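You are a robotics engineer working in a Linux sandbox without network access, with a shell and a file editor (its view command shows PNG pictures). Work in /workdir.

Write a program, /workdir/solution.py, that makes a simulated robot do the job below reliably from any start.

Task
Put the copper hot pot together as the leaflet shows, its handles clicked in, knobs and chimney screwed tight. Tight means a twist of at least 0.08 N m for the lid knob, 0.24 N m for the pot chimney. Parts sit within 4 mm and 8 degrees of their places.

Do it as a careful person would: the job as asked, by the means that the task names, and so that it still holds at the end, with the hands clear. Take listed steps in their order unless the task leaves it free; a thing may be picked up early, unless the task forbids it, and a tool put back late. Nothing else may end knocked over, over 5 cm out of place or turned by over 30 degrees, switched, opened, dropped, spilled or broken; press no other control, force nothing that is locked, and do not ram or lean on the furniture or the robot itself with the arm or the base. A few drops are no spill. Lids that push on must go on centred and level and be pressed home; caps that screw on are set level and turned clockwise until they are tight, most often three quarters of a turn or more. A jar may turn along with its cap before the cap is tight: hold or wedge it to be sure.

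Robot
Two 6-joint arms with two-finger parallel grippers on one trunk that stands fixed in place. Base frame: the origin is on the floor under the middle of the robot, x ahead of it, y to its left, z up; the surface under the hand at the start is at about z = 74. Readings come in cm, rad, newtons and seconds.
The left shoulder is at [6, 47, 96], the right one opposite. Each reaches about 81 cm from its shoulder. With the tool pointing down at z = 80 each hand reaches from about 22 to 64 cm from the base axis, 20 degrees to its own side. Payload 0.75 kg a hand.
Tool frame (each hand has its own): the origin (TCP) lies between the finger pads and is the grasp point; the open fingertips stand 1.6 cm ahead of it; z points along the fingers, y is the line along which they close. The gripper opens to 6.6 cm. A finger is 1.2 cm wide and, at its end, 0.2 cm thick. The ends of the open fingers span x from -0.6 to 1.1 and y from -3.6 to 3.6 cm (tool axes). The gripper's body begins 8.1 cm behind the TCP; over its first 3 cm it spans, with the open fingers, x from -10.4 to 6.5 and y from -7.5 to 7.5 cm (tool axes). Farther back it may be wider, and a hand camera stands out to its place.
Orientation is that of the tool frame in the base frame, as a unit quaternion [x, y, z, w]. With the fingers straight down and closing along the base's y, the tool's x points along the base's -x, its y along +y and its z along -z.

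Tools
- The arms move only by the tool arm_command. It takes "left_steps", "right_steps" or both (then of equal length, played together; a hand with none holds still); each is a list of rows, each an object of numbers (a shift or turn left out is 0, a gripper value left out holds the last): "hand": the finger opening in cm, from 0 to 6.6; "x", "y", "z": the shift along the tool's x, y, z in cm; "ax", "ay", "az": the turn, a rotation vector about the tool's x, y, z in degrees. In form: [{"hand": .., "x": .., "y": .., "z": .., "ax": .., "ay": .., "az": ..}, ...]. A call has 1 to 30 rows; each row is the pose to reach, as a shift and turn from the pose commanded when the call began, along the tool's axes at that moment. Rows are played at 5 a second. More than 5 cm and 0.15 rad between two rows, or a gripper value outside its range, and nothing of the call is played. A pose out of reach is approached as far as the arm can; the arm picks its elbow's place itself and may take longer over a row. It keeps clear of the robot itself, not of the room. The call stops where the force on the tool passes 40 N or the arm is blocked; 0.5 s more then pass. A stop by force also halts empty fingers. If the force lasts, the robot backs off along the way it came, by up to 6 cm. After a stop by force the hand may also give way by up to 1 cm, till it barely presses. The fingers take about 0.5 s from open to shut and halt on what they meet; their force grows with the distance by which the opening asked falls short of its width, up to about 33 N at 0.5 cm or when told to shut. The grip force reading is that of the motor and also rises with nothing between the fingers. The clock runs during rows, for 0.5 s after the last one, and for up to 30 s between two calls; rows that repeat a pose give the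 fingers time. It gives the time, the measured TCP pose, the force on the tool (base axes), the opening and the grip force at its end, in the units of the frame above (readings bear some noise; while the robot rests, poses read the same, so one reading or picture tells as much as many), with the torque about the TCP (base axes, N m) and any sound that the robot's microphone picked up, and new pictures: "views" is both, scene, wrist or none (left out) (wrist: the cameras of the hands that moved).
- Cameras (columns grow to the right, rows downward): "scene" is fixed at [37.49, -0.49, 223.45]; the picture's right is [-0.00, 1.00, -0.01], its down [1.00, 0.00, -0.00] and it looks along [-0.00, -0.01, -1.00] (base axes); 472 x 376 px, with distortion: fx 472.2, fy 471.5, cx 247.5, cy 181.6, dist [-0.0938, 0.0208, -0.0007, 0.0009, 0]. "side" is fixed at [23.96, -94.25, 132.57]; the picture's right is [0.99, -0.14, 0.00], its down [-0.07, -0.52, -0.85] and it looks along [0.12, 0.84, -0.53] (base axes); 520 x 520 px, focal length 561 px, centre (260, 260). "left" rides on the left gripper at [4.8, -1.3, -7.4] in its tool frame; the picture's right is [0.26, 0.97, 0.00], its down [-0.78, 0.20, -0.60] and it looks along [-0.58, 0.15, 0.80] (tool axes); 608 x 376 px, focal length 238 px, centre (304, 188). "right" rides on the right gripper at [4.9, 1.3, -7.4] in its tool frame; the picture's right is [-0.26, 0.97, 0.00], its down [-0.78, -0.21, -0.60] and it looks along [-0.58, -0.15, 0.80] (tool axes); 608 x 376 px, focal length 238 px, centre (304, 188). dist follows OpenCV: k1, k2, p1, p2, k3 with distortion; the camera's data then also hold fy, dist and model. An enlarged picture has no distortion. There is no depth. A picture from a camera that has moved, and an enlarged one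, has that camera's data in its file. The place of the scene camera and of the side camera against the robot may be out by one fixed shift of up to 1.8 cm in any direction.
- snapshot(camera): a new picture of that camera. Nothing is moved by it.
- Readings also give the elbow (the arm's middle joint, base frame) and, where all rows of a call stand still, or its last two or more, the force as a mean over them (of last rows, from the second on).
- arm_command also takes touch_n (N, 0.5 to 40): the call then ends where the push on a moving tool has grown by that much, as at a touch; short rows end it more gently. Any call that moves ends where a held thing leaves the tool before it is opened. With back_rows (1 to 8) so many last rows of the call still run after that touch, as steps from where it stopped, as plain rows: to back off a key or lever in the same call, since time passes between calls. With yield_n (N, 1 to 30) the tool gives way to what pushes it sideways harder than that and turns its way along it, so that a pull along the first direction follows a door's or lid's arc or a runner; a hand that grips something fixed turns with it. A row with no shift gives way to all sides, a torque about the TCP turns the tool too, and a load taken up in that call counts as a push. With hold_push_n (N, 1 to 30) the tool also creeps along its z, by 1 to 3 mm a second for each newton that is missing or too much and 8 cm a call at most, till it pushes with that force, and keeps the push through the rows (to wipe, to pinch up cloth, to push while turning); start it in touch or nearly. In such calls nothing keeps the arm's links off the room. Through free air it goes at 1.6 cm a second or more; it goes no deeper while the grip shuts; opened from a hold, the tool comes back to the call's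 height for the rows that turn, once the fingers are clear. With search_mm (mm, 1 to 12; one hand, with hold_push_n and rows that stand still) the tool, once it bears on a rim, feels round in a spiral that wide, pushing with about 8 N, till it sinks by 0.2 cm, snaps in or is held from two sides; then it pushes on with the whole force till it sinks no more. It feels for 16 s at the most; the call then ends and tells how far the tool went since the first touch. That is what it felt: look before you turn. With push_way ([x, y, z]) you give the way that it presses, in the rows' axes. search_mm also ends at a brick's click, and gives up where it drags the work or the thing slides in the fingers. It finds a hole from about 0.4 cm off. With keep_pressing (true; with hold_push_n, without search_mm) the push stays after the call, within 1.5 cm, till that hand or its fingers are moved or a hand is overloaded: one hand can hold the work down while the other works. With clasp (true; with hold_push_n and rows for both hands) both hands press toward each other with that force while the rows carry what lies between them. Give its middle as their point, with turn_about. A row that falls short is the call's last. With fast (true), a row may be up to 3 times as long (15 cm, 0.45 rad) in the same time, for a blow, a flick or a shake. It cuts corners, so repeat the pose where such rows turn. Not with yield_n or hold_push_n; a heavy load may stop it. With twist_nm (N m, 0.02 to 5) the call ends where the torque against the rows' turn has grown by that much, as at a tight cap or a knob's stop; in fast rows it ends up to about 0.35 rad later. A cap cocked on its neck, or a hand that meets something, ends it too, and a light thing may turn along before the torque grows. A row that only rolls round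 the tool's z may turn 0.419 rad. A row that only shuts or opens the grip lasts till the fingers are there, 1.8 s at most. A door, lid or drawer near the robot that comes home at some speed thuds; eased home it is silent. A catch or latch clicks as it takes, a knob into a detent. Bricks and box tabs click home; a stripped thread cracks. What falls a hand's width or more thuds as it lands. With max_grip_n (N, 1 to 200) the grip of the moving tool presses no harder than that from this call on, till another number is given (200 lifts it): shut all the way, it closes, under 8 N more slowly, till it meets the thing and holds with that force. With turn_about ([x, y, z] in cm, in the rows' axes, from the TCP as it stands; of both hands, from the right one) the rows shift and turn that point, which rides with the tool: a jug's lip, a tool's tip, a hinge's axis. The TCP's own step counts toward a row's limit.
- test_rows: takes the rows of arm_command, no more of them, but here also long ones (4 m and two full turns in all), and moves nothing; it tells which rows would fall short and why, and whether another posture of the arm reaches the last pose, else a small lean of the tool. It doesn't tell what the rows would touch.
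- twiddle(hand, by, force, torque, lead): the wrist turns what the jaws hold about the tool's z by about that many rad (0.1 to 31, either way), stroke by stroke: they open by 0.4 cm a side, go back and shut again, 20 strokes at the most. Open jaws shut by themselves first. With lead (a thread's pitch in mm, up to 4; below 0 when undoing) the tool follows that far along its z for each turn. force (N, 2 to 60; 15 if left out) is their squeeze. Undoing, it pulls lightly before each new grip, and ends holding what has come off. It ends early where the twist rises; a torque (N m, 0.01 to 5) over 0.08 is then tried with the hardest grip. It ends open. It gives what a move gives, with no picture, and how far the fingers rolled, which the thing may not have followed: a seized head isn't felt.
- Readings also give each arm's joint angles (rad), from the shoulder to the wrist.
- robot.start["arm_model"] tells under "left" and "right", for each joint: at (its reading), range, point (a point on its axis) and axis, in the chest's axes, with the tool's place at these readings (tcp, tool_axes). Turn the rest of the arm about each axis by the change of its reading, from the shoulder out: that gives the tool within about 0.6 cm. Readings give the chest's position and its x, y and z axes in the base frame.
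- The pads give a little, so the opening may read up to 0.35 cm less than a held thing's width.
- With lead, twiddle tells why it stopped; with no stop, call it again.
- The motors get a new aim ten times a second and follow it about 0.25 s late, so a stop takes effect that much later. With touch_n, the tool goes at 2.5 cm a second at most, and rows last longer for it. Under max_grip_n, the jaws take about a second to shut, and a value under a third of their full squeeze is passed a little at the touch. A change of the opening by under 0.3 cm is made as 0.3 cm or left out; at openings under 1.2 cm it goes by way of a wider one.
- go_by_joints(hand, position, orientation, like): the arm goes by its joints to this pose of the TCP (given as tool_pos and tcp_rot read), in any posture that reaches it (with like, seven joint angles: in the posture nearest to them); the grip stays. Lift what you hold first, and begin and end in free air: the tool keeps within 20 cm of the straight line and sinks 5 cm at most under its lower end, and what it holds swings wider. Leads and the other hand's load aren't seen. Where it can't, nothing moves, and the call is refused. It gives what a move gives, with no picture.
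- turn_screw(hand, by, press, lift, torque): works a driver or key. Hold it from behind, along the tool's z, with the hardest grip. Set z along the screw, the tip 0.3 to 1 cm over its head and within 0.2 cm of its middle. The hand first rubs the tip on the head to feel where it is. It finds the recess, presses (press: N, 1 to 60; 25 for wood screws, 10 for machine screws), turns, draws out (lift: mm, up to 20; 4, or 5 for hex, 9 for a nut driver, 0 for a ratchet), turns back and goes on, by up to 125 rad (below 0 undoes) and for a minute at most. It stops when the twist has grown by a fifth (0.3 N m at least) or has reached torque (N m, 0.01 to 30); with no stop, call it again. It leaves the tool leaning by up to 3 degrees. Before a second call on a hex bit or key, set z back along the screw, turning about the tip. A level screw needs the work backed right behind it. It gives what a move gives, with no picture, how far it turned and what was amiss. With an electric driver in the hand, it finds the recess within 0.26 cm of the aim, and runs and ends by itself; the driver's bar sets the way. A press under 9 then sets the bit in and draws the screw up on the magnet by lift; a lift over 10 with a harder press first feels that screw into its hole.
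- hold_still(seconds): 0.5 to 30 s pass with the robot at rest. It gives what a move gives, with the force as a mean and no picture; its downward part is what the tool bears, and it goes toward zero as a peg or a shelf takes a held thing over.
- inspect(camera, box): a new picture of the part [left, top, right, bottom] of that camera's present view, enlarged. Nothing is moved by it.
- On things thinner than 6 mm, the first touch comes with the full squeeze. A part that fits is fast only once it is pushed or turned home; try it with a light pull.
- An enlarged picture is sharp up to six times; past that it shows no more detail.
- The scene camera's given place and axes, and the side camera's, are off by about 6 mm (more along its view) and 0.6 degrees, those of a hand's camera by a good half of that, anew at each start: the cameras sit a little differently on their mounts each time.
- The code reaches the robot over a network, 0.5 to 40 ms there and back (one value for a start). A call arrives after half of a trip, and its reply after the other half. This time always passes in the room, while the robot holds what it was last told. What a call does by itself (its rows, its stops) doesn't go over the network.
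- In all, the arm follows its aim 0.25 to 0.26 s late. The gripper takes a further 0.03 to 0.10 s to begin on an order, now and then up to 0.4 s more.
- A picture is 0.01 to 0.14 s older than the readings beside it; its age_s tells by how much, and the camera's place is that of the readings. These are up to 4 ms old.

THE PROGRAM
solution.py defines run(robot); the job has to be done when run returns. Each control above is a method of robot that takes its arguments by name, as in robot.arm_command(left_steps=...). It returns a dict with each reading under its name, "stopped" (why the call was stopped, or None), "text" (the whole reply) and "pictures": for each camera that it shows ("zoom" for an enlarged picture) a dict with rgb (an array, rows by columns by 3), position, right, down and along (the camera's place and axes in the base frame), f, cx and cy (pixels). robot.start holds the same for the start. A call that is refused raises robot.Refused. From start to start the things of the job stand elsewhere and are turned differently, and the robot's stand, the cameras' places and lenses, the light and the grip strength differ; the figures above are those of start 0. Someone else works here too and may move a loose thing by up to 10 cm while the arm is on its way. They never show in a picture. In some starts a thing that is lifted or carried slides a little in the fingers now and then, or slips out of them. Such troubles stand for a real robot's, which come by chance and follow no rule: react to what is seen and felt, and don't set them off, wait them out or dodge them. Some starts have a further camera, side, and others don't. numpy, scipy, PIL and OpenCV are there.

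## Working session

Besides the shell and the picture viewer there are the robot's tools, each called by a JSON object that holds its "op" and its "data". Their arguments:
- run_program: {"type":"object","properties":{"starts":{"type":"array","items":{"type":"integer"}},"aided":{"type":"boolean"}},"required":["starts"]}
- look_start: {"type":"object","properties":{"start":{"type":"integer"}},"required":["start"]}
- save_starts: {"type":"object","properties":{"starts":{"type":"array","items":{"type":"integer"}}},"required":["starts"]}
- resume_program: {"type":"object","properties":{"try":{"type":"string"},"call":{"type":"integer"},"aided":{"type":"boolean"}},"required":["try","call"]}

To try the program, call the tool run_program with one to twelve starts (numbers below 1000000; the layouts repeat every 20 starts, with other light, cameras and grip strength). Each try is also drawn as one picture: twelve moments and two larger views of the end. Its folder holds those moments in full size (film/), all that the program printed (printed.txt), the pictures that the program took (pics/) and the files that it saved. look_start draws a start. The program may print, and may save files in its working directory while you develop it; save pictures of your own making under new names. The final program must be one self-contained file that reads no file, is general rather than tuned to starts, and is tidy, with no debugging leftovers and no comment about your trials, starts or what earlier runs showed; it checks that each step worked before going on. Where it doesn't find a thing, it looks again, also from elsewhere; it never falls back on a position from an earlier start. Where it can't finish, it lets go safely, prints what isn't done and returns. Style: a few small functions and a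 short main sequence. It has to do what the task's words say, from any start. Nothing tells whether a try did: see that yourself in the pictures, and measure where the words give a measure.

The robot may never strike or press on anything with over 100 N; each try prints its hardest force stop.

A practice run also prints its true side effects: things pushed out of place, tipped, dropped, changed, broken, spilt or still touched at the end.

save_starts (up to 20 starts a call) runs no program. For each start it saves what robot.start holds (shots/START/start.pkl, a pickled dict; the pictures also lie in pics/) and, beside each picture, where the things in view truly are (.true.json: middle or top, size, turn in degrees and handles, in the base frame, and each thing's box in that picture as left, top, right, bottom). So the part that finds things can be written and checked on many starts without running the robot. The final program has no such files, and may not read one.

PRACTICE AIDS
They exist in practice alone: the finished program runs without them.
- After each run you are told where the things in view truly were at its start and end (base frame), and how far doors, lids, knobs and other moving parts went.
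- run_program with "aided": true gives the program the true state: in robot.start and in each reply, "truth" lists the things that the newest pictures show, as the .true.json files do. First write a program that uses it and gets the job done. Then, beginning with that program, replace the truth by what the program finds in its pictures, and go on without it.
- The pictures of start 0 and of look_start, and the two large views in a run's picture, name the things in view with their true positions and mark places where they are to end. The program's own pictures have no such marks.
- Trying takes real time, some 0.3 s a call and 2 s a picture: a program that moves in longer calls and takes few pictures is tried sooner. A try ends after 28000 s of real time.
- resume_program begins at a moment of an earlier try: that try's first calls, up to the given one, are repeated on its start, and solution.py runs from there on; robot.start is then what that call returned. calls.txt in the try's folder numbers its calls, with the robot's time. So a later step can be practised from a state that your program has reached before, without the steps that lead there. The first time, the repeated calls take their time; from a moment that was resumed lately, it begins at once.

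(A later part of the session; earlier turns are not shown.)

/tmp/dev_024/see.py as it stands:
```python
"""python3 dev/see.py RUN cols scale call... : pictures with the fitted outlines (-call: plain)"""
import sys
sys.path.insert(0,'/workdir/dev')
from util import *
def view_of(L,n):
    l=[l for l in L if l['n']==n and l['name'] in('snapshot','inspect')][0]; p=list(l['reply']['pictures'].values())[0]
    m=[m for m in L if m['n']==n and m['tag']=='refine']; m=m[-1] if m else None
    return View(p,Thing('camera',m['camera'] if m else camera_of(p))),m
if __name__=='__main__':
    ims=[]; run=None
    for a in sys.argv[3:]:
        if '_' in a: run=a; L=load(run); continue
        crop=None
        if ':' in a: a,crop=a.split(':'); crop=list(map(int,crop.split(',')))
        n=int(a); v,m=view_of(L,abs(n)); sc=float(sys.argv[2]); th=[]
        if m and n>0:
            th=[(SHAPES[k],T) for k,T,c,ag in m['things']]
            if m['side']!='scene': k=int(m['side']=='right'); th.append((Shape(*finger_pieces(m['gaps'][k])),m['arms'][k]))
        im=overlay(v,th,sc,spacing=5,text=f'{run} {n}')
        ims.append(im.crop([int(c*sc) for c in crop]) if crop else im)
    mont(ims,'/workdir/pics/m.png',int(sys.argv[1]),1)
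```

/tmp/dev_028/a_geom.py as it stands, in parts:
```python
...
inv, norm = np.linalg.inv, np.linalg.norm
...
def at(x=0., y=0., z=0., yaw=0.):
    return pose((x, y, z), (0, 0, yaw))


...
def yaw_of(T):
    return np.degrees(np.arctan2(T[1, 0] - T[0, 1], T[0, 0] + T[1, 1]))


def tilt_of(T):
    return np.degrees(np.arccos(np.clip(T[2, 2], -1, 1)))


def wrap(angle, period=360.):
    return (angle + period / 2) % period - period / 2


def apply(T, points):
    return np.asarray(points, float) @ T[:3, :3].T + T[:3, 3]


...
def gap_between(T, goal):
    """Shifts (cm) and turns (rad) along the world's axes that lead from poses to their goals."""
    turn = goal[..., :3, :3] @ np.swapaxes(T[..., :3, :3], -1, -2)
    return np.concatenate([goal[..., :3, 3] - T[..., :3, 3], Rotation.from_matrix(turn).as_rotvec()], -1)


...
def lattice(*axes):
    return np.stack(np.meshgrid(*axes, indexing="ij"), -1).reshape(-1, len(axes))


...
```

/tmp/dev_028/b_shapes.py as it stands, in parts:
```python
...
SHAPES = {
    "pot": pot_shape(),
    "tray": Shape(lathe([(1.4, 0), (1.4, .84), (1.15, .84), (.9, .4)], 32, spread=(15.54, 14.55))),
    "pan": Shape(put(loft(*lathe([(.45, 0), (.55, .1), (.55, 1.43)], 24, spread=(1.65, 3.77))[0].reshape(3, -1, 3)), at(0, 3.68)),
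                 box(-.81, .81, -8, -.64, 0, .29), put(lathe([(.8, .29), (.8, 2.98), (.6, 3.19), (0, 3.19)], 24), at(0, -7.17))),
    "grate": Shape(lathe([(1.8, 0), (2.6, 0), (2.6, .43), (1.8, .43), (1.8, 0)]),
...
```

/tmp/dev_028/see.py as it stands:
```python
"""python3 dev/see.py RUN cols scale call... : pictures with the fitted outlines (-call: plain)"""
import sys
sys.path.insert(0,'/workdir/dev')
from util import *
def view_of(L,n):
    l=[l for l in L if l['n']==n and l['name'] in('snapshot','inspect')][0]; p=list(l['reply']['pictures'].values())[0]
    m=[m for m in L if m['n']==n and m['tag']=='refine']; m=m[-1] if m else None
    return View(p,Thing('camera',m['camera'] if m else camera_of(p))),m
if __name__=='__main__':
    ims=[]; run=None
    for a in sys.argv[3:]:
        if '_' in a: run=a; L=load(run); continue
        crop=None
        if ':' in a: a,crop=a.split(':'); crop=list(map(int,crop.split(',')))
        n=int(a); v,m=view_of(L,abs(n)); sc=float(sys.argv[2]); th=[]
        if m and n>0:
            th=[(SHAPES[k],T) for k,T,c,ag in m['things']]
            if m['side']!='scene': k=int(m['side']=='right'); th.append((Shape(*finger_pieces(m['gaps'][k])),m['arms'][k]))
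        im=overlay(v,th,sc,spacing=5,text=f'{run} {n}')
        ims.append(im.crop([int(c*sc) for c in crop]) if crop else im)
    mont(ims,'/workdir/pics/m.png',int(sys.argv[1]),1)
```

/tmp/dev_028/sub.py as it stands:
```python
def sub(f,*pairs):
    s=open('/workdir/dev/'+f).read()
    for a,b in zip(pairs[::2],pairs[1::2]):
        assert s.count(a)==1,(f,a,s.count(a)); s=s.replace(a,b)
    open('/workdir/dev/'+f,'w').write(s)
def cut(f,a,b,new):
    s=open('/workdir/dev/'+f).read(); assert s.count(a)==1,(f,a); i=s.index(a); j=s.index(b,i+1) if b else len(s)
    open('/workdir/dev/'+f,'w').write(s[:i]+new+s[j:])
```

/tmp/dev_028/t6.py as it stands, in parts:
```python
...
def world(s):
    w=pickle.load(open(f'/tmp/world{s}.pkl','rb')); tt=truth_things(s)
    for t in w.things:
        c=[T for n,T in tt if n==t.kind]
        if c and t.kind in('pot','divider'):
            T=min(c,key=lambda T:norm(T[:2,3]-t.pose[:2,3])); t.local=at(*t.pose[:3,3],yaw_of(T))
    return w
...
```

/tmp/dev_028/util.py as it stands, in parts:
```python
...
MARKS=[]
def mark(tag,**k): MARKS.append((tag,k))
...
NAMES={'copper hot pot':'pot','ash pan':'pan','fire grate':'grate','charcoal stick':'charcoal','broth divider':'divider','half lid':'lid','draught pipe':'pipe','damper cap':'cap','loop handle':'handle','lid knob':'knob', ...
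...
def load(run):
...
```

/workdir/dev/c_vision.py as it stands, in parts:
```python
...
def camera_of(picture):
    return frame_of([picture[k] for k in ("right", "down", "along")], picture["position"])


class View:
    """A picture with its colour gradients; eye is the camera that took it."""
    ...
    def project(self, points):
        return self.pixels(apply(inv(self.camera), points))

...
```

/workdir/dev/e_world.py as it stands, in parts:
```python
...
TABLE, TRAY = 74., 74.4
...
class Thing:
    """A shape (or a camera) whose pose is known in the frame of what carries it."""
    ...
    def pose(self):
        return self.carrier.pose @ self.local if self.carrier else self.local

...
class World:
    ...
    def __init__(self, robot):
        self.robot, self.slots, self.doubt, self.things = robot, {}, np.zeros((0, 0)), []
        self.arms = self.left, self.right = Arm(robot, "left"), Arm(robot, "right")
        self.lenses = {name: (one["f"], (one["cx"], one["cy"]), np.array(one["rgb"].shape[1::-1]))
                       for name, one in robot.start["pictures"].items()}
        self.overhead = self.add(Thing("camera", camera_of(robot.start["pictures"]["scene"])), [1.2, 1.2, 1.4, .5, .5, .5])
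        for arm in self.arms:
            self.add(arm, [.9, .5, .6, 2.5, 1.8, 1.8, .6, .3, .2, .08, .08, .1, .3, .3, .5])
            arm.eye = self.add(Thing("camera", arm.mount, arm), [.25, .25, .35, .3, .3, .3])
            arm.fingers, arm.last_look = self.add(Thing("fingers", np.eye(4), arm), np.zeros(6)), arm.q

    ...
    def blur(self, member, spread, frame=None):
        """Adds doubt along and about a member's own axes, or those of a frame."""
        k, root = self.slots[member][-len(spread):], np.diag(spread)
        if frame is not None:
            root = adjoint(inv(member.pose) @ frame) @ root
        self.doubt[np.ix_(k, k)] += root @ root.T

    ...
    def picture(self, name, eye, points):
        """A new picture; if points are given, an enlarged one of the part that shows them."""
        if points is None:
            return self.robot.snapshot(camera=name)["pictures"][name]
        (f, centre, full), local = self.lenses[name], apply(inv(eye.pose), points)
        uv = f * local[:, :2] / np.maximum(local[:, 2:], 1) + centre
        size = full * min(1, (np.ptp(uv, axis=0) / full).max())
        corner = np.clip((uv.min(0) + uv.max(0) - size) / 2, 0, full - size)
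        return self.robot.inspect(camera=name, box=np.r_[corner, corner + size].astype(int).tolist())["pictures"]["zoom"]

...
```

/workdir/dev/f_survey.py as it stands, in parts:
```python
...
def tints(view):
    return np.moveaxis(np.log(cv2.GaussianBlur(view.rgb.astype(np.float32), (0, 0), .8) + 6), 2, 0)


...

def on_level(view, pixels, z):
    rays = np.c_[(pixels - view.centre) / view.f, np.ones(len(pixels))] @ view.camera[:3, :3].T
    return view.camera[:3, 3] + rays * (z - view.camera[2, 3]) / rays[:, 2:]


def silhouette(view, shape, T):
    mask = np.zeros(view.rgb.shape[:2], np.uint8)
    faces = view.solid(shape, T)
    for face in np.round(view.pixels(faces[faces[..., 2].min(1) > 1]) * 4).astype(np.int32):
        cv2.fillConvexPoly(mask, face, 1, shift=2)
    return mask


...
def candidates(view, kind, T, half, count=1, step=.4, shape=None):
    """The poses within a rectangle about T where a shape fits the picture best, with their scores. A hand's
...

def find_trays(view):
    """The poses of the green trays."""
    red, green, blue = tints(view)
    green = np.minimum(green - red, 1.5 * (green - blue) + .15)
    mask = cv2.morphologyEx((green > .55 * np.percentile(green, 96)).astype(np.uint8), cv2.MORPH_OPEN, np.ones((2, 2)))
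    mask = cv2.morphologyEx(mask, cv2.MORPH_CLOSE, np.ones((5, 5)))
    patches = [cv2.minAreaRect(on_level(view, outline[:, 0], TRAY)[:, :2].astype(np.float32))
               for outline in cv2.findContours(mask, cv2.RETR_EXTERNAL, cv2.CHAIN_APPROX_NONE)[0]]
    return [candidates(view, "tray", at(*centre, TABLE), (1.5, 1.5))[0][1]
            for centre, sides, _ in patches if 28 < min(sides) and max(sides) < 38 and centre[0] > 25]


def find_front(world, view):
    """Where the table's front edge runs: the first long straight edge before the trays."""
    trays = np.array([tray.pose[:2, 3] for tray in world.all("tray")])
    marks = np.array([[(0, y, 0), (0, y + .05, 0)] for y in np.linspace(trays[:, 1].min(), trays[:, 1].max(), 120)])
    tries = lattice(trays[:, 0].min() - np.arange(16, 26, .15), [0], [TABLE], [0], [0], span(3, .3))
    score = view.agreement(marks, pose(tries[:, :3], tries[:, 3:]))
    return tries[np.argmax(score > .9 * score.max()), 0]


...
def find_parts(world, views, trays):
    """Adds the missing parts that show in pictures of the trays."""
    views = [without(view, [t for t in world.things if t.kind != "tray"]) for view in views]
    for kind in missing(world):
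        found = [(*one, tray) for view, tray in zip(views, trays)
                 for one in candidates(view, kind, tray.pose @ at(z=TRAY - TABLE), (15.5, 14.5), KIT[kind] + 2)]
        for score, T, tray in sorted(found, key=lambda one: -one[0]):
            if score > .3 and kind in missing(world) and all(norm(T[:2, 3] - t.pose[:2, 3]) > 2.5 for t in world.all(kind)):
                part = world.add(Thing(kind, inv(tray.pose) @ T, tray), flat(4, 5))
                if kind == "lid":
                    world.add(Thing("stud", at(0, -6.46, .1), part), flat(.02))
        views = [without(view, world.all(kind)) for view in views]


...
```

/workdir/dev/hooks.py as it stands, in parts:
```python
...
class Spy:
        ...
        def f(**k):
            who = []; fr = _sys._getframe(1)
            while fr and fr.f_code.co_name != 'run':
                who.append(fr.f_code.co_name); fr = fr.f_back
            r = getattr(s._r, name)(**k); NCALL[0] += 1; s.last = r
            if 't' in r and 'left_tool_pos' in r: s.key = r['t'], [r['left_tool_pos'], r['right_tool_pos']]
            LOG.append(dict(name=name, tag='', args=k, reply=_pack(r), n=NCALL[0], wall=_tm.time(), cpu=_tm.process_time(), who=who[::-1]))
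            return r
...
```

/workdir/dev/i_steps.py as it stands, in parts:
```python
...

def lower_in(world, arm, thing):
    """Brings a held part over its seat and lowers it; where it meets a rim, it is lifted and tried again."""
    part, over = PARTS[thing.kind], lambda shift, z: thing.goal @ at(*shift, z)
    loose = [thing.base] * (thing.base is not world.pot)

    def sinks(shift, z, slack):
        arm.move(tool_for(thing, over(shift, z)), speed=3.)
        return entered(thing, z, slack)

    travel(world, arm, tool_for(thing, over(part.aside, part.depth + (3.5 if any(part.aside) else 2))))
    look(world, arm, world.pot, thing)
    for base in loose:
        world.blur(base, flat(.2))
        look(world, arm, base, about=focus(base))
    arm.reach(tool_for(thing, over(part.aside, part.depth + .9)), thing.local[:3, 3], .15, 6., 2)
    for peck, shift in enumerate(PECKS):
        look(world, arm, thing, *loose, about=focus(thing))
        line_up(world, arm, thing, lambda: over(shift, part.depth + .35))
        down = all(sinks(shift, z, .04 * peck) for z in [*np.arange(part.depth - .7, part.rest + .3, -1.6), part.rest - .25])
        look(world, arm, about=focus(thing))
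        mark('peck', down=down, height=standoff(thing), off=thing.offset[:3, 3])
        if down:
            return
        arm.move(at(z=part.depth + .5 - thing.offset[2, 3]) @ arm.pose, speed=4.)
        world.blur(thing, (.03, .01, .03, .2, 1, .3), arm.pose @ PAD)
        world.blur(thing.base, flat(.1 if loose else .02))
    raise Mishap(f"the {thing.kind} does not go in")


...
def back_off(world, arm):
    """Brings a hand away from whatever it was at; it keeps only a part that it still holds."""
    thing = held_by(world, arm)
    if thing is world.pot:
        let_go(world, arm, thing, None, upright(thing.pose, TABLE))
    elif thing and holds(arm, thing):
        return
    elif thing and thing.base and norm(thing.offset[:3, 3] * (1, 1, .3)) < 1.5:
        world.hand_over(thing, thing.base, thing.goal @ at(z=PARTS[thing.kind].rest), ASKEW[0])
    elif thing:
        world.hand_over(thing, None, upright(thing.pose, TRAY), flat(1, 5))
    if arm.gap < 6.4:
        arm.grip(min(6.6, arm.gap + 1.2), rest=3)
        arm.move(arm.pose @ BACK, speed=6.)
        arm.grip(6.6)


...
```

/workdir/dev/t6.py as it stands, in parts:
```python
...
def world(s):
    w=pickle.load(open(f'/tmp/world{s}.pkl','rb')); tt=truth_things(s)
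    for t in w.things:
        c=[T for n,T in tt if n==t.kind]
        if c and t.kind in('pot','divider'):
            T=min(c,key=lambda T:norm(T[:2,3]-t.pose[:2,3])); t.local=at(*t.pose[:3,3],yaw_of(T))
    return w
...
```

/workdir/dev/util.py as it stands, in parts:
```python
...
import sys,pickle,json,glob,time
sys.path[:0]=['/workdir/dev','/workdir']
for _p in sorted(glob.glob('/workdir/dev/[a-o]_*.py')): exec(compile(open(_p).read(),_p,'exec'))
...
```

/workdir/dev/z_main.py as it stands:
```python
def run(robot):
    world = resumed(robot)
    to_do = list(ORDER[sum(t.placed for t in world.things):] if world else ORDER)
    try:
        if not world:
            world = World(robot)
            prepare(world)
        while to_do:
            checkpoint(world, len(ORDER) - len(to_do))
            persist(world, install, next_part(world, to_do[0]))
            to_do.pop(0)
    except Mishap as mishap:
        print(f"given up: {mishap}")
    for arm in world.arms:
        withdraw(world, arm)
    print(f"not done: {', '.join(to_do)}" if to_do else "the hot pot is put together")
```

View /workdir/pics/m.png

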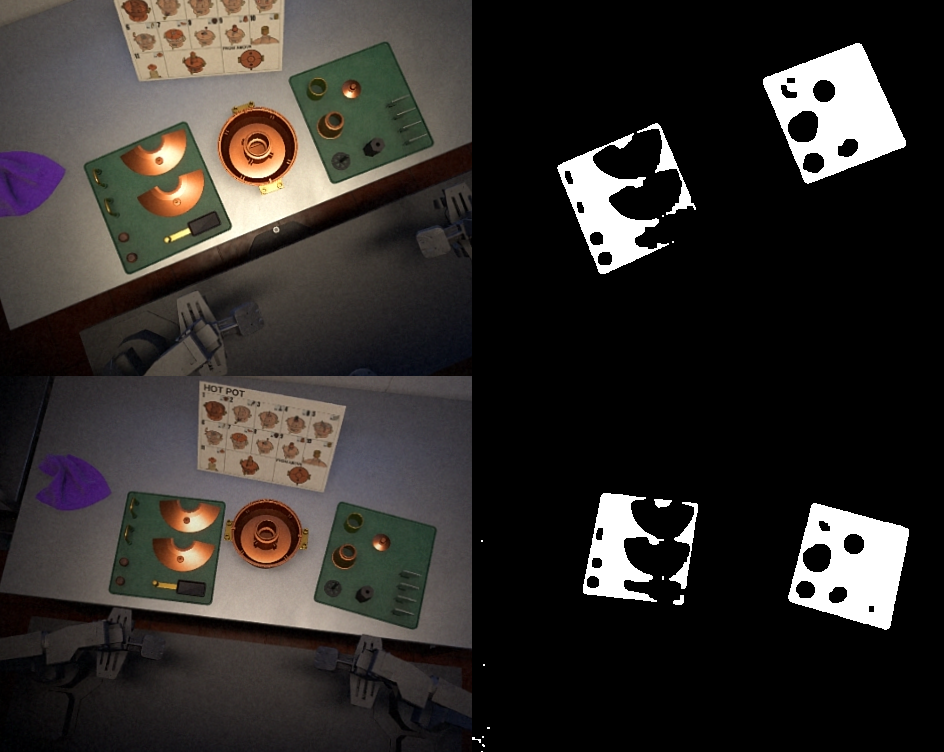

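```bash
cd /workdir && cat > /tmp/e6.py <<'E'
import sys; sys.path.insert(0,'/workdir/dev')
from sub import *
cut('f_survey.py','def find_trays','def find_front','''def find_trays(view):
    """The poses of the two trays: where there is much green, and a rim about it."""
    red, green, blue = tints(view)
    green, found = np.minimum(green - red, 1.5 * (green - blue) + .15), []
    mask, places = (green > .45 * np.percentile(green, 96)).astype(np.float32), lattice(range(15, 95), range(-90, 90), [TABLE])
    plan = cv2.remap(mask, view.project(places).astype(np.float32).reshape(80, 180, 2), None, cv2.INTER_LINEAR)
    cover = cv2.blur(plan, (33, 33), borderType=cv2.BORDER_CONSTANT).ravel()
    for _ in range(3):
        place = places[cover.argmax()]
        found += candidates(view, "tray", at(*place), (4.5, 4.5), step=.5) if cover.max() > .2 else []
        cover[norm(places - place, axis=1) < 36] = 0
    mark('trays', scores=np.array([one[0] for one in found]))
    return [T for score, T in sorted(found, key=lambda one: -one[0])[:2] if score > .3]


''')
cut('f_survey.py','def on_level','def silhouette','')
sub('e_world.py','''self.robot, self.slots, self.doubt, self.things = robot, {}, np.zeros((0, 0)), []
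''','''self.robot, self.slots, self.doubt, self.things = robot, {}, np.zeros((0, 0)), []
        self.pot = self.front = None
''')
sub('i_steps.py','''    if thing is world.pot:
        let_go''','''    if thing and thing is world.pot:
        let_go''')
E
python3 /tmp/e6.py; grep -n on_level dev/[a-o]_*.py; cat > /tmp/tr.py <<'E'
import sys
sys.path.insert(0,'/workdir/dev')
from util import *
import util
runs=sorted(os.path.basename(r) for p in('009','010','024','032') for r in glob.glob(f'runs/{p}_*'))[int(sys.argv[1])::2]
for run in runs:
    L=load(run); l=[l for l in L if l['name']=='snapshot' and 'scene' in l['reply']['pictures']][0]; p=l['reply']['pictures']['scene']; view=View(p,Thing('camera',camera_of(p)))
    t0=time.time(); F=find_trays(view); s=int(run.split('start')[1])%20
    import __main__; __main__.World,__main__.Thing,__main__.Arm,__main__.Shape=World,Thing,Arm,Shape
    o=pickle.load(open(f'/tmp/world{s}.pkl','rb')); tr=[t.pose for t in o.things if t.kind=='tray']
    d=[min((round(norm(T[:2,3]-R[:2,3]),1),round(abs(wrap(yaw_of(T)-yaw_of(R),180)))) for R in tr) for T in F]
    print(run[4:].replace('start',''),util.MARKS[-1][1]['scores'],' '.join('%.1f/%d'%x for x in d),end=' | ',flush=True)
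E
python3 /tmp/tr.py 0 > /tmp/o0 & python3 /tmp/tr.py 1 > /tmp/o1; wait; cat /tmp/o0 /tmp/o1
```

```text
0 [0.8  0.85] 0.9/0 1.0/0 | 2 [0.81 0.8 ] 0.1/0 0.3/0 | 4 [0.8  0.83] 0.9/0 0.7/0 | 6 [0.77 0.68] 0.6/0 0.7/0 | 8 [0.74 0.76] 0.9/0 0.7/0 | 10 [0.69 0.84] 0.3/0 0.2/1 | 12 [0.82 0.81] 1.0/0 1.1/0 | 14 [0.82 0.76] 0.5/0 0.2/0 | 16 [0.77 0.68] 0.7/0 1.2/1 | 18 [0.77 0.66] 0.5/0 0.7/0 | 100 [0.79 0.78] 0.9/0 0.5/0 | 102 [0.89 0.89] 1.4/0 1.0/1 | 104 [0.76 0.8 ] 0.7/0 0.3/1 | 106 [0.88 0.89] 0.7/0 1.1/0 | 108 [0.86 0.85] 0.9/0 1.0/0 | 110 [0.83 0.83] 2.7/0 2.8/1 | 112 [0.78 0.79] 4.3/0 4.5/0 | 114 [0.76 0.86] 2.2/0 2.4/1 | 116 [0.85 0.82] 1.7/0 1.2/1 | 118 [0.85 0.85] 2.6/1 1.6/1 | 122 [0.82 0.8 ] 1.0/0 1.3/0 | 130 [0.85 0.73] 3.4/0 3.7/1 | 1 [0.78 0.82] 0.4/0 0.9/0 | 3 [0.8  0.69] 0.2/0 0.2/0 | 5 [0.87 0.87] 0.2/0 0.4/0 | 7 [0.8  0.82] 0.2/0 0.3/0 | 9 [0.81 0.84] 0.8/0 0.5/0 | 11 [0.67 0.79] 0.1/0 0.2/1 | 13 [0.85 0.84] 1.5/0 1.0/1 | 15 [0.78 0.63] 1.0/0 1.4/1 | 17 [0.68 0.69] 0.5/0 1.0/0 | 19 [0.78 0.8 ] 0.2/0 0.5/0 | 101 [0.87 0.68] 0.8/0 0.9/1 | 103 [0.7  0.66] 3.7/1 3.2/1 | 105 [0.85 0.78] 2.2/1 2.5/0 | 107 [0.77 0.83] 1.9/0 2.1/0 | 109 [0.81 0.68] 1.7/0 2.1/0 | 111 [0.74 0.7 ] 2.7/0 3.1/1 | 113 [0.8  0.84] 2.7/1 2.6/0 | 115 [0.8  0.77] 2.1/0 1.6/1 | 117 [0.81 0.78] 0.5/1 1.8/2 | 119 [0.78 0.81] 1.4/1 1.0/0 | 123 [0.74 0.76] 2.1/0 2.1/0 | 131 [0.71 0.69] 1.3/0 1.8/0 | 
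```

```bash
cd /workdir && cat dev/pecks.py dev/l1.py; python3 dev/pecks.py 032_start117 112 200 grate
```

```text
"""python3 dev/pecks.py RUN a b name : pecks with the truth in the pot's frame"""
import sys
sys.path.insert(0,'/workdir/dev')
from util import *
run,a,b,name=sys.argv[1],int(sys.argv[2]),int(sys.argv[3]),sys.argv[4]; L=pickle.load(open(f'/workdir/runs/{run}/log.pkl','rb')); last=None; ref=None
for l in L:
    if l['name']=='arm_command': last=l
    if l['name'] in('inspect','snapshot'): pic=l
    if l['tag']=='refine': ref=l
    if l['tag'] in('peck','placed') and a<=l['n']<=b:
        s='left' if 'left_steps' in last['args'] else 'right'; p=np.array(last['reply'][s+'_tool_pos']); tr=(pic['reply'].get('truth') or [])+(last['reply'].get('truth') or [])
        pot=[t for t in tr if 'hot pot' in t['name']]; ts=[t for t in tr if name in t['name']]; o=''
        if pot and ts:
            P=at(*pot[0]['centre'][:2],74,pot[0]['yaw']); t=min(ts,key=lambda t:norm(np.array(t['centre'])-p))
            o=f"true {apply(inv(P),t['centre'])[:2]} z{np.array(t['foot_top_z'])-74} yaw {wrap(t['yaw']-pot[0]['yaw']):.0f} t{t['tilt']} potT{pot[0]['tilt']}"
        kind=[v for k,v in NAMES.items() if name in k][0]; P=[T for k,T,c,g in ref['things'] if k=='pot'][0]
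        k,T,c,g=min([x for x in ref['things'] if x[0]==kind],key=lambda x:norm(x[1][:3,3]+x[1][:3,:3]@SHAPES[kind].middle-p))
        E=inv(P)@T
        print(l['n'],l['tag'],'%.2f'%l.get('height',0),'est',apply(E,SHAPES[kind].middle)[:2],'z%.2f'%E[2,3],'yaw%.1f'%yaw_of(E),'tilt',turn_of(inv(at(yaw=yaw_of(E)))@E)[:2],'ag %.2f'%(g or 0),'|',o)
import sys
sys.path.insert(0,'/workdir/dev')
from util import *
run,a,b=sys.argv[1],int(sys.argv[2]),int(sys.argv[3]); L=pickle.load(open(f'/workdir/runs/{run}/log.pkl','rb'))
for l in L:
    if l['name']=='arm_command' and a<=l['n']<=b:
        r=l['reply']; s='left' if 'left_steps' in l['args'] else 'right'; p=np.array(r[s+'_tool_pos']); o=''
        for name in sys.argv[4:]:
            ts=[t for t in r.get('truth') or [] if name in t['name']]
            if ts: t=min(ts,key=lambda t:norm(np.array(t['centre'])-p)); o+=' | %s %.1f %.1f z%.1f y%.0f t%d'%(name[:4],*t['centre'][:2],t['foot_top_z'][0],t['yaw'],t['tilt'])
        who=[w for w in l['who'] if w not in('follow','_logged_follow','play','call','move')][-2:]
        print(l['n'],'/'.join(w[:6] for w in who),p,'q6 %.2f Tz %.2f g%.2f %.0fN'%(r[s+'_joint angles'][6],r[s+'_torque'][2],r[s+'_finger_gap'],r[s+'_finger_force'])+o,(r['stopped'] or '')[:50])
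147 peck 5.49 est [-0.27 -0.46] z13.88 yaw-164.8 tilt [ 1.23 -1.62] ag 0.03 | true [-0.11 -0.09] z[14.2 22.8] yaw 75 t4 potT0
163 peck 5.61 est [-0.34 -0.57] z13.99 yaw-164.5 tilt [ 1.27 -2.  ] ag 0.08 | true [-0.22 -0.17] z[14.2 22.9] yaw 74 t5 potT0
179 peck 5.28 est [-0.38 -0.38] z13.68 yaw-164.6 tilt [ 0.72 -1.72] ag 0.29 | true [-0.21 -0.07] z[14.4 22.7] yaw 75 t1 potT0
195 peck 5.34 est [-0.53 -0.28] z13.73 yaw-165.1 tilt [ 0.69 -1.77] ag 0.29 | true [-0.4   0.05] z[14.4 22.7] yaw 75 t1 potT0
```

```bash
cd /workdir && python3 - <<'E'
import sys
sys.path.insert(0,'/workdir/dev')
from util import *
L=pickle.load(open('runs/032_start117/log.pkl','rb'))
for l in L:
    if 112<=l['n']<=165:
        if l['tag']=='refine':
            k,T,c,g=[x for x in l['things'] if x[0]=='grate'][0]; H=inv(l['arms'][1])@T; pg=[x for x in l['things'] if x[0]=='pot'][0][3]
            print(l['n'],l['sought'],'ag %.2f pot %.2f'%(g or 0,pg or 0),'foot in tool',H[:3,3],'axis',H[:3,2],'tilt %.1f'%tilt_of(T), 'tool tilt %.1f'%(180-tilt_of(l['arms'][1])))
E
python3 dev/l1.py 032_start117 119 147 grate | awk 'NR%2==0'; python3 dev/see.py 3 0.9 032_start117 124 128 132 136 -136 147
```

```text
117 ['grate'] ag 0.57 pot 0.59 foot in tool [ 0.7   0.31 11.88] axis [-0.13 -0.01 -0.99] tilt 0.1 tool tilt 7.3
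119 ['grate'] ag 0.63 pot 0.69 foot in tool [ 0.81  0.09 10.31] axis [-0.13 -0.   -0.99] tilt 0.0 tool tilt 7.2
127 ['grate'] ag 0.62 pot 0.90 foot in tool [0.83 0.04 8.12] axis [-0.13 -0.01 -0.99] tilt 0.1 tool tilt 7.4
130 ['pot', 'grate'] ag 0.53 pot 0.76 foot in tool [0.83 0.04 8.12] axis [-0.13 -0.   -0.99] tilt 0.7 tool tilt 6.8
133 ['grate'] ag 0.58 pot 0.72 foot in tool [0.84 0.03 8.13] axis [-0.13 -0.   -0.99] tilt 0.5 tool tilt 6.9
137 [] ag 0.64 pot 0.73 foot in tool [0.83 0.03 8.13] axis [-0.13 -0.   -0.99] tilt 0.4 tool tilt 7.2
141 [] ag 0.63 pot 0.73 foot in tool [0.83 0.03 8.13] axis [-0.13 -0.   -0.99] tilt 0.5 tool tilt 7.0
144 [] ag 0.62 pot 0.68 foot in tool [0.83 0.02 8.13] axis [-0.13 -0.   -0.99] tilt 0.5 tool tilt 7.3
147 [] ag 0.03 pot 0.69 foot in tool [0.83 0.02 8.13] axis [-0.13 -0.   -0.99] tilt 2.0 tool tilt 9.4
149 ['grate'] ag 0.61 pot 0.71 foot in tool [ 1.45 -0.08  7.54] axis [-0.22  0.01 -0.98] tilt 3.5 tool tilt 9.4
153 [] ag 0.63 pot 0.68 foot in tool [ 1.45 -0.08  7.54] axis [-0.22  0.01 -0.98] tilt 0.4 tool tilt 12.3
157 [] ag 0.63 pot 0.69 foot in tool [ 1.45 -0.08  7.54] axis [-0.22  0.01 -0.98] tilt 0.5 tool tilt 12.4
160 [] ag 0.63 pot 0.73 foot in tool [ 1.45 -0.07  7.53] axis [-0.22  0.01 -0.98] tilt 0.5 tool tilt 12.4
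163 [] ag 0.08 pot 0.63 foot in tool [ 1.45 -0.07  7.53] axis [-0.22  0.01 -0.98] tilt 2.3 tool tilt 15.0
165 ['grate'] ag 0.62 pot 0.71 foot in tool [ 2.12 -0.07  6.93] axis [-0.32  0.01 -0.95] tilt 4.3 tool tilt 14.7
121 take/reach [ 35.8  -25.33  85.12] q6 -0.81 Tz 0.03 g2.81 0N | grat 35.5 -25.6 z74.4 y-92 t0 
123 take/reach [ 35.53 -25.22  82.56] q6 -0.82 Tz -0.05 g2.81 0N | grat 35.5 -25.6 z74.4 y-92 t0 
125 take/grip [ 35.61 -25.24  82.63] q6 -0.82 Tz 0.06 g0.87 33N | grat 35.7 -25.6 z74.4 y-92 t0 
128 lower_/travel [ 36.45 -25.31  92.86] q6 -0.76 Tz -0.01 g0.87 33N | grat 36.4 -25.6 z84.6 y-92 t1 
131 lower_/reach [34.95 -4.36 97.44] q6 -0.23 Tz -0.04 g0.87 33N | grat 35.1 -5.0 z89.2 y-99 t1 
134 line_u/reach [34.87 -4.32 97.1 ] q6 -0.23 Tz 0.03 g0.87 33N | grat 35.0 -4.9 z88.8 y-99 t0 
136 line_u/reach [34.95 -4.3  97.21] q6 -0.23 Tz -0.02 g0.87 33N | grat 35.1 -4.9 z89.0 y-99 t0 
139 line_u/reach [35.   -4.24 97.28] q6 -0.23 Tz 0.03 g0.87 33N | grat 35.2 -4.8 z89.0 y-98 t0 
142 line_u/reach [34.86 -4.27 97.28] q6 -0.23 Tz -0.05 g0.87 33N | grat 35.0 -4.9 z89.0 y-98 t0 
145 <genex/sinks [34.84 -4.18 96.64] q6 -0.23 Tz 0.02 g0.87 33N | grat 35.0 -4.9 z88.3 y-98 t2 Traceback (most recent call last):
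  File "/workdir/dev/see.py", line 15, in <module>
    n=int(a); v,m=view_of(L,abs(n)); sc=float(sys.argv[2]); th=[]
                  ~~~~~~~^^^^^^^^^^
  File "/workdir/dev/see.py", line 6, in view_of
    l=[l for l in L if l['n']==n and l['name'] in('snapshot','inspect')][0]; p=list(l['reply']['pictures'].values())[0]
      ~~~~~~~~~~~~~~~~~~~~~~~~~~~~~~~~~~~~~~~~~~~~~~~~~~~~~~~~~~~~~~~~~~^^^
IndexError: list index out of range
```

View /workdir/pics/m.png

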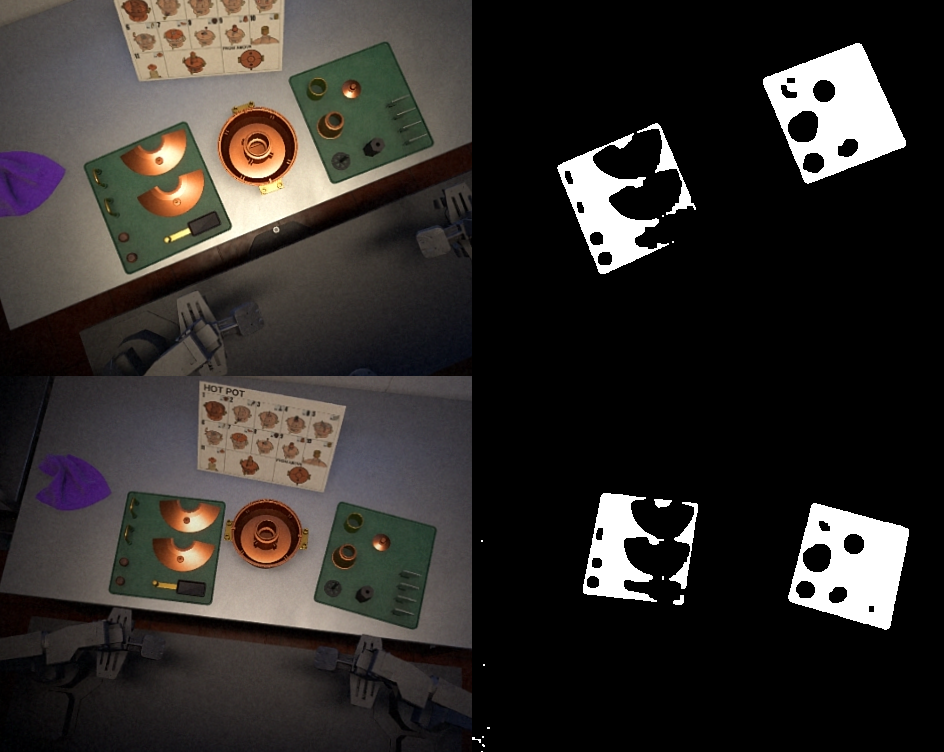

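```bash
cd /workdir && cat > dev/bias.py <<'E'
"""python3 dev/bias.py PREFIX... [-v kind]: error of the estimate at the last line-up look, in the hand's heading frame (mm)"""
import sys
sys.path.insert(0,'/workdir/dev')
from util import *
from collections import defaultdict
args=sys.argv[1:]; verbose=args[args.index('-v')+1:] if '-v' in args else []; args=args[:args.index('-v')] if verbose else args
R=defaultdict(list)
for run in sorted(r for p in args for r in glob.glob(f'runs/{p}*')):
    L=pickle.load(open(run+'/log.pkl','rb')); first=True; sunk=False
    for l in L:
        if l['name'] in('inspect','snapshot'): pic=l
        if l['tag']=='checkpoint': first=True
        if l['tag']=='refine' and 'line_up' in pic['who'] and 'lower_in' in pic['who']: ref,rp=l,pic
        if l['name']=='arm_command' and 'line_up' in l['who']: mv=l
        if l['tag']=='peck':
            side=ref['side']; k,T,c,g=[x for x in ref['things'] if x[2]==side][0]; P=[x for x in ref['things'] if x[0]=='pot'][0]
            tr=(rp['reply'].get('truth') or [])+(mv['reply'].get('truth') or []); m=apply(T,SHAPES[k].middle)
            pot=[t for t in tr if 'hot pot' in t['name']]; ts=[t for t in tr if NAMES.get(t['name'])==k]
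            if pot and ts:
                t=min(ts,key=lambda t:norm(np.array(t['centre'])-m)); A=ref['arms'][side=='right']; H=at(yaw=yaw_of(A@pose(turn=(0,180,0))))[:3,:3]
                e=(m-P[1][:3,3])-(np.array(t['centre'])-(*pot[0]['centre'][:2],74))
                ez=apply(T,(0,0,SHAPES[k].middle[2]))[2]-P[1][2,3]-(np.mean(t['foot_top_z'])-74)
                R[k].append((*(10*e@H)[:2],10*ez,l['down'],first))
                if k in verbose: print(run[5:],l['n'],'+' if l['down'] else '-','err',np.round(R[k][-1][:3],1),'pitch %.0f'%(180-tilt_of(A)),'tilt %.1f/%d'%(tilt_of(T),t['tilt']),'ag %.2f %.2f'%(g or 0,P[3] or 0))
            first=False
for k,a in R.items():
    a=np.array(a); f=a[a[:,4]>0]; print(f'{k:9s} n{len(f)} first-try fails {int((f[:,3]==0).sum())} mean',f[:,:3].mean(0),'sd',f[:,:3].std(0))
E
python3 dev/bias.py 024 032 -v grate
```

```text
024_start100 123 + err [-0.3 -0.1 -0.3] pitch 0 tilt 0.1/0 ag 0.60 0.75
024_start101 116 + err [ 0.4  0.6 -0.3] pitch 0 tilt 0.1/0 ag 0.66 0.76
024_start102 126 + err [ 0.6  0.7 -0.1] pitch 0 tilt 0.2/0 ag 0.44 0.63
024_start103 123 + err [ 0.7  0.8 -0. ] pitch 8 tilt 0.1/0 ag 0.51 0.63
024_start104 122 + err [ 0.2  1.  -0.2] pitch 8 tilt 0.5/1 ag 0.51 0.62
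024_start105 116 + err [-0.1 -0.3 -0.4] pitch 7 tilt 0.3/0 ag 0.55 0.66
024_start106 118 + err [ 0.3  1.  -0.3] pitch 8 tilt 0.2/0 ag 0.61 0.72
024_start107 139 + err [ 0.9  0.9 -0.2] pitch 15 tilt 0.5/1 ag 0.54 0.59
024_start108 156 + err [ 0.5  0.4 -0.2] pitch 16 tilt 0.1/0 ag 0.58 0.67
024_start109 134 + err [ 1.1  0.4 -0.1] pitch 16 tilt 0.3/0 ag 0.55 0.63
024_start111 118 + err [ 0.5  0.2 -0.3] pitch 8 tilt 0.0/1 ag 0.66 0.75
032_start112 119 - err [ 0.1 -0.1 -0.6] pitch 8 tilt 0.4/1 ag 0.63 0.68
032_start112 138 + err [-0.8  0.7 -1.3] pitch 13 tilt 0.4/2 ag 0.54 0.66
032_start113 158 + err [ 0.8 -0.7 -0.4] pitch 16 tilt 0.1/0 ag 0.48 0.62
032_start114 101 + err [ 0.6  0.4 -0.5] pitch 16 tilt 0.1/0 ag 0.53 0.67
032_start115 121 - err [ 0.3  0.7 -0.2] pitch 16 tilt 0.2/0 ag 0.63 0.68
032_start115 137 + err [ 0.4  0.2 -0.5] pitch 28 tilt 0.4/1 ag 0.66 0.76
032_start116 176 + err [ 0.2  0.8 -0.3] pitch 16 tilt 0.3/0 ag 0.65 0.69
032_start117 147 - err [ 0.6  0.3 -0.3] pitch 7 tilt 0.5/1 ag 0.62 0.68
032_start117 163 - err [ 0.2  0.2 -0.5] pitch 12 tilt 0.5/0 ag 0.63 0.73
032_start117 179 - err [ 0.5 -0.  -0.5] pitch 19 tilt 0.4/0 ag 0.62 0.70
032_start117 195 - err [-0.   0.3 -0.6] pitch 20 tilt 0.3/0 ag 0.64 0.71
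032_start117 211 - err [ 0.2 -0.  -0.6] pitch 21 tilt 0.4/0 ag 0.63 0.72
032_start117 227 - err [ 0.5  0.2 -3.9] pitch 20 tilt 0.5/3 ag 0.49 0.68
032_start117 243 - err [ 1.5  0.4 -5.3] pitch 20 tilt 0.3/20 ag 0.10 0.64
032_start117 268 - err [ 2.   0.1 -6.6] pitch 20 tilt 0.4/30 ag 0.08 0.59
032_start117 292 - err [ 2.3 -0.2 -7.5] pitch 20 tilt 0.5/40 ag 0.09 0.59
032_start118 155 + err [-0.6  0.2 -0.6] pitch 23 tilt 0.2/1 ag 0.53 0.66
032_start122 121 + err [0.4 0.4 0.9] pitch 0 tilt 0.1/0 ag 0.58 0.74
032_start130 114 + err [-0.1 -0.4  1.5] pitch 15 tilt 0.2/1 ag 0.59 0.72
032_start131 112 + err [ 1.7 -0.1 -0.5] pitch 1 tilt 0.5/0 ag 0.50 0.69
grate     n21 first-try fails 3 mean [ 0.42  0.33 -0.17] sd [0.49 0.47 0.47]
charcoal  n20 first-try fails 0 mean [-0.01 -0.19  0.14] sd [0.58 0.65 0.29]
divider   n80 first-try fails 10 mean [ 1.04 -0.07 -0.48] sd [1.01 0.59 0.95]
handle    n38 first-try fails 4 mean [-1.02 -0.23  0.11] sd [1.03 0.72 1.08]
lid       n36 first-try fails 2 mean [ 0.05 -0.06 -5.77] sd [0.7  0.93 0.76]
knob      n32 first-try fails 0 mean [ 0.79  0.21 -0.78] sd [0.99 0.82 1.02]
pipe      n16 first-try fails 1 mean [-0.1   0.64 -0.82] sd [1.31 1.18 0.73]
cap       n16 first-try fails 0 mean [ 0.33  0.67 -0.75] sd [0.92 1.32 0.83]
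```

```bash
cd /workdir && cat > dev/sink.py <<'E'
"""python3 dev/sink.py kind PREFIX...: estimated foot offset (mm, hand heading frame) before and after each sink"""
import sys
sys.path.insert(0,'/workdir/dev')
from util import *
kind=sys.argv[1]; only=os.environ.get('BAD')
for run in sorted(r for p in sys.argv[2:] for r in glob.glob(f'runs/{p}*')):
    L=pickle.load(open(run+'/log.pkl','rb')); fol=[]; cnt=0
    for l in L:
        if l['name'] in('inspect','snapshot'): pic=l
        if l['name']=='arm_command': mv=l
        if l['tag']=='checkpoint': cnt=0
        if l['tag']=='refine' and 'line_up' in pic['who']: ref=l; fol=[]; tr=(pic['reply'].get('truth') or [])+(mv['reply'].get('truth') or [])
        if l['tag']=='follow' and 'sinks' in mv['who']: fol.append((l,mv))
        if l['tag']=='peck':
            side=ref['side']; k,T,c,g=[x for x in ref['things'] if x[2]==side][0]; cnt+=1
            if k!=kind or cnt>4 or (only and l['down'] and cnt==1): continue
            P=[x for x in ref['things'] if x[0]=='pot'][0][1]; A=ref['arms'][side=='right']; H=at(yaw=yaw_of(A@pose(turn=(0,180,0))))[:3,:3]; loc=inv(A)@T
            G=fol[0][0]['goal']@loc; o=lambda X:' '.join('%4.1f'%v for v in 10*((X[:3,3]-G[:3,3])@H))
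            pot=[t for t in tr if 'hot pot' in t['name']]; ts=[t for t in tr if NAMES.get(t['name'])==k]; y=''
            if pot and ts: t=min(ts,key=lambda t:norm(np.array(t['centre'])-T[:3,3])); y='yaw %d'%((t['yaw']-pot[0]['yaw'])%360)
            f=fol[0][0]; dq=(f['want']-f['q'])*1000
            print(run[5:8],run[14:],l['n'],'+' if l['down'] else '-','|',o(T),'|',o(f['got']@loc),'turn',np.round(np.degrees(gap_between(f['goal'],f['got'])[3:])@H,1),y,'q',np.round(f['q'][[1,2,4]],1))
E
python3 dev/sink.py grate 024 032
```

```text
024 100 123 + |  0.3 -0.1 10.7 | -0.1 -0.7 -0.7 turn [-0.1 -0.1 -0. ] yaw 75 q [0.4 1.3 1.4]
024 101 116 + | -0.5 -0.3 10.2 | -0.9  0.2 -1.4 turn [0.1 0.1 0. ] yaw 75 q [0.5 1.2 1.5]
024 102 126 + |  0.1  0.5 10.5 |  0.2  0.1 -0.2 turn [-0.   0.1 -0.1] yaw 91 q [0.3 1.6 1.3]
024 103 123 + | -0.4  0.1 10.5 | -1.5 -0.9 -0.4 turn [-0.1  0.  -0.2] yaw 75 q [0.5 1.2 1.3]
024 104 122 + | -0.4  0.4 10.3 | -1.1 -0.1  1.7 turn [-0.1  0.1  0.1] yaw 76 q [0.4 1.3 1.3]
024 105 116 + | -0.4  0.4 10.1 | -0.1  0.5 -2.2 turn [ 0.1  0.1 -0.1] yaw 90 q [0.5 1.2 1.3]
024 106 118 + |  0.0 -0.2 10.8 | -0.4  0.8  0.2 turn [0.1 0.1 0.1] yaw 76 q [0.4 1.3 1.2]
024 107 139 + | -0.7 -0.5 10.4 | -0.8  0.1 -5.4 turn [ 0.2  0.8 -0.1] yaw 75 q [0.5 1.2 1.2]
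024 108 156 + | -0.0 -0.6  9.9 | -1.5  1.0 -1.8 turn [ 0.   0.1 -0.3] yaw 75 q [0.5 1.2 1.2]
024 109 134 + | -1.0 -0.6 10.9 | -0.6  0.6 -2.4 turn [0.  0.5 0.2] yaw 75 q [0.5 1.2 1.2]
024 111 118 + |  0.0 -0.7 10.3 |  0.2  0.8 -0.7 turn [0.1 0.2 0.1] yaw 75 q [0.4 1.3 1.3]
032 112 119 - | -1.5  2.0  9.0 |  1.5 -1.5  5.2 turn [-0.1 -0.4 -0.1] yaw 75 q [0.4 1.3 1.3]
032 112 138 + | -1.5  1.8  8.8 |  2.8 -1.0  3.7 turn [-0.2 -0.4 -0.1] yaw 76 q [0.4 1.4 1.1]
032 113 158 + |  0.6  0.3 10.7 |  0.0 -0.3  0.2 turn [-0.2  0.   0. ] yaw 90 q [0.5 1.3 1.2]
032 114 101 + |  0.5 -0.4 10.6 |  0.1 -1.2 -1.1 turn [-0.2  0.1  0. ] yaw 90 q [0.5 1.2 1.1]
032 115 121 - | -0.5 -0.6 11.4 |  2.9  1.0  5.3 turn [-0.2 -0.8  0.3] yaw 90 q [0.5 1.2 1.2]
032 115 137 + | -0.5 -1.2  9.6 |  0.7  0.2  1.4 turn [-0.1 -0.1 -0.2] yaw 90 q [0.4 1.5 0.8]
032 116 176 + | -0.3 -0.2  9.7 |  0.5  0.2 -0.9 turn [-0.1 -0.1  0.1] yaw 75 q [0.5 1.2 1.2]
032 117 147 - |  0.6 -3.2 11.7 |  1.9 -0.2  6.0 turn [-0.2 -0.7  0.3] yaw 74 q [0.5 1.3 1.3]
032 117 163 - | -0.1 -2.4 10.0 |  3.1 -0.7  5.9 turn [-0.3 -0.9  0.1] yaw 74 q [0.4 1.4 1.1]
032 117 179 - |  0.6 -2.7  9.5 |  2.6 -2.2  6.6 turn [-0.3 -0.6 -0.1] yaw 75 q [0.3 1.5 0.9]
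032 117 195 - |  0.6 -2.5  9.4 |  2.8 -2.9  6.2 turn [-0.6 -0.6  0.1] yaw 74 q [0.3 1.5 0.9]
032 118 155 + | -0.1 -0.4 10.9 | -0.5  0.3 -1.5 turn [-0.3  0.3  0.2] yaw 45 q [0.5 1.2 1. ]
032 122 121 + | -0.1  0.5 10.9 |  0.2 -0.1 -0.4 turn [ 0.  -0.1 -0.1] yaw 90 q [0.3 1.6 1.3]
032 130 114 + | -0.4  0.5 11.5 |  1.7  0.3 -3.4 turn [-0.  -0.1  0.2] yaw 77 q [0.5 1.3 1.2]
032 131 112 + | -0.5 -0.0 10.1 | -0.8  1.3 -0.8 turn [ 0.2  0.1 -0.1] yaw 75 q [0.5 1.2 1.5]
```

```bash
cd /workdir && cat > dev/fol.py <<'E'
"""python3 dev/fol.py RUN a b: moves (goal, miss in mm and deg, joint miss in mrad) and what the looks changed"""
import sys
sys.path.insert(0,'/workdir/dev')
from util import *
run,a,b=sys.argv[1],int(sys.argv[2]),int(sys.argv[3]); L=pickle.load(open(f'/workdir/runs/{run}/log.pkl','rb'))
f=lambda v,n=1:' '.join(f'%5.{n}f'%x for x in v)
for l in L:
    if l['name']!='mark': mv=l
    if not a<=l['n']<=b: continue
    if l['tag']=='follow':
        g=gap_between(l['goal'],l['got']); who=[w for w in mv['who'] if w not in('follow','_logged_follow','play','call','move')][-2:]
        print(l['n'],'/'.join(w[:6] for w in who),f(l['goal'][:3,3],2),'| miss',f(10*g[:3]),f(np.degrees(g[3:])),'| dq',f((l['q']-l['want'])*1000,0))
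    if l['tag']=='refine' and l['side']!='scene':
        k=int(l['side']=='right'); i=[i for i,t in enumerate(l['things']) if t[0]=='pot'][0]; T=l['things'][i][1]
        print(l['n'],'look: arm',f(10*(l['arms'][k]-l['arms0'][k])[:3,3]),'pot',f(10*(T-l['before'][i])[:3,3]),'at',f(T[:3,3],2),'tilt %.1f'%tilt_of(T))
E
python3 dev/fol.py 032_start117 130 147
```

```text
130 look: arm   0.1  -0.3  -0.1 pot  -0.0   0.2  -0.1 at 34.54 -4.92 73.94 tilt 0.1
131 lower_/reach 34.46 -5.10 97.50 | miss   1.3  -0.7  -1.9  -0.3   0.1   0.1 | dq    -3     5    -2    -1     1    -4
132 lower_/reach 34.46 -5.10 97.50 | miss   0.6  -0.6  -1.7  -0.3   0.1   0.1 | dq    -1     3    -0    -1     1    -3
133 look: arm   0.0  -0.0  -0.1 pot   0.1   0.1   0.0 at 34.56 -4.91 73.94 tilt 0.0
134 line_u/reach 34.47 -5.10 96.96 | miss   0.6  -0.4  -0.0  -0.1  -0.1  -0.1 | dq    -1    -0     0    -2    -1     1
135 line_u/reach 34.47 -5.10 96.96 | miss   0.8  -0.9  -0.8  -0.1  -0.2  -0.1 | dq    -1    -1     4    -4    -3     1
136 line_u/reach 34.47 -5.10 96.96 | miss   1.4  -0.2   1.1   0.0  -0.2  -0.1 | dq    -1     0    -4    -3     1    -0
137 look: arm   0.0   0.0  -0.0 pot  -0.0  -0.0  -0.0 at 34.55 -4.92 73.94 tilt 0.0
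138 line_u/reach 34.47 -5.10 96.96 | miss   1.4   0.0   1.7  -0.1  -0.3   0.3 | dq    -0     1    -7    -5     4    -5
139 line_u/reach 34.47 -5.10 96.96 | miss   1.9   0.4   1.7   0.1  -0.5   0.1 | dq    -1    -0    -5    -5    -1    -1
140 line_u/reach 34.47 -5.10 96.96 | miss   0.7  -1.0   1.5  -0.2   0.0  -0.1 | dq    -2    -0    -5    -1     8     1
141 look: arm  -0.1  -0.1   0.1 pot   0.0   0.0  -0.0 at 34.55 -4.92 73.94 tilt 0.1
142 line_u/reach 34.47 -5.10 96.96 | miss   0.4   0.1   2.0   0.1   0.0   0.3 | dq    -1     0    -7     2     6    -8
143 line_u/reach 34.47 -5.10 96.96 | miss   1.8  -0.5   1.4  -0.0  -0.4  -0.2 | dq    -1    -1    -3    -7     1     4
144 look: arm   0.0  -0.1  -0.0 pot  -0.0  -0.0  -0.0 at 34.55 -4.92 73.94 tilt 0.1
145 <genex/sinks 34.47 -5.10 95.91 | miss   0.3   0.9   5.9   0.6  -0.5   0.3 | dq     1    -9    -4    -0     1    -4
146 <genex/sinks 34.47 -5.10 94.31 | miss   0.6   3.2  16.9   1.9  -1.1   0.2 | dq     1   -27   -10     4    -2    -4
147 look: arm  -0.2   0.0   0.1 pot   0.0   0.0   0.0 at 34.56 -4.91 73.94 tilt 0.0
```

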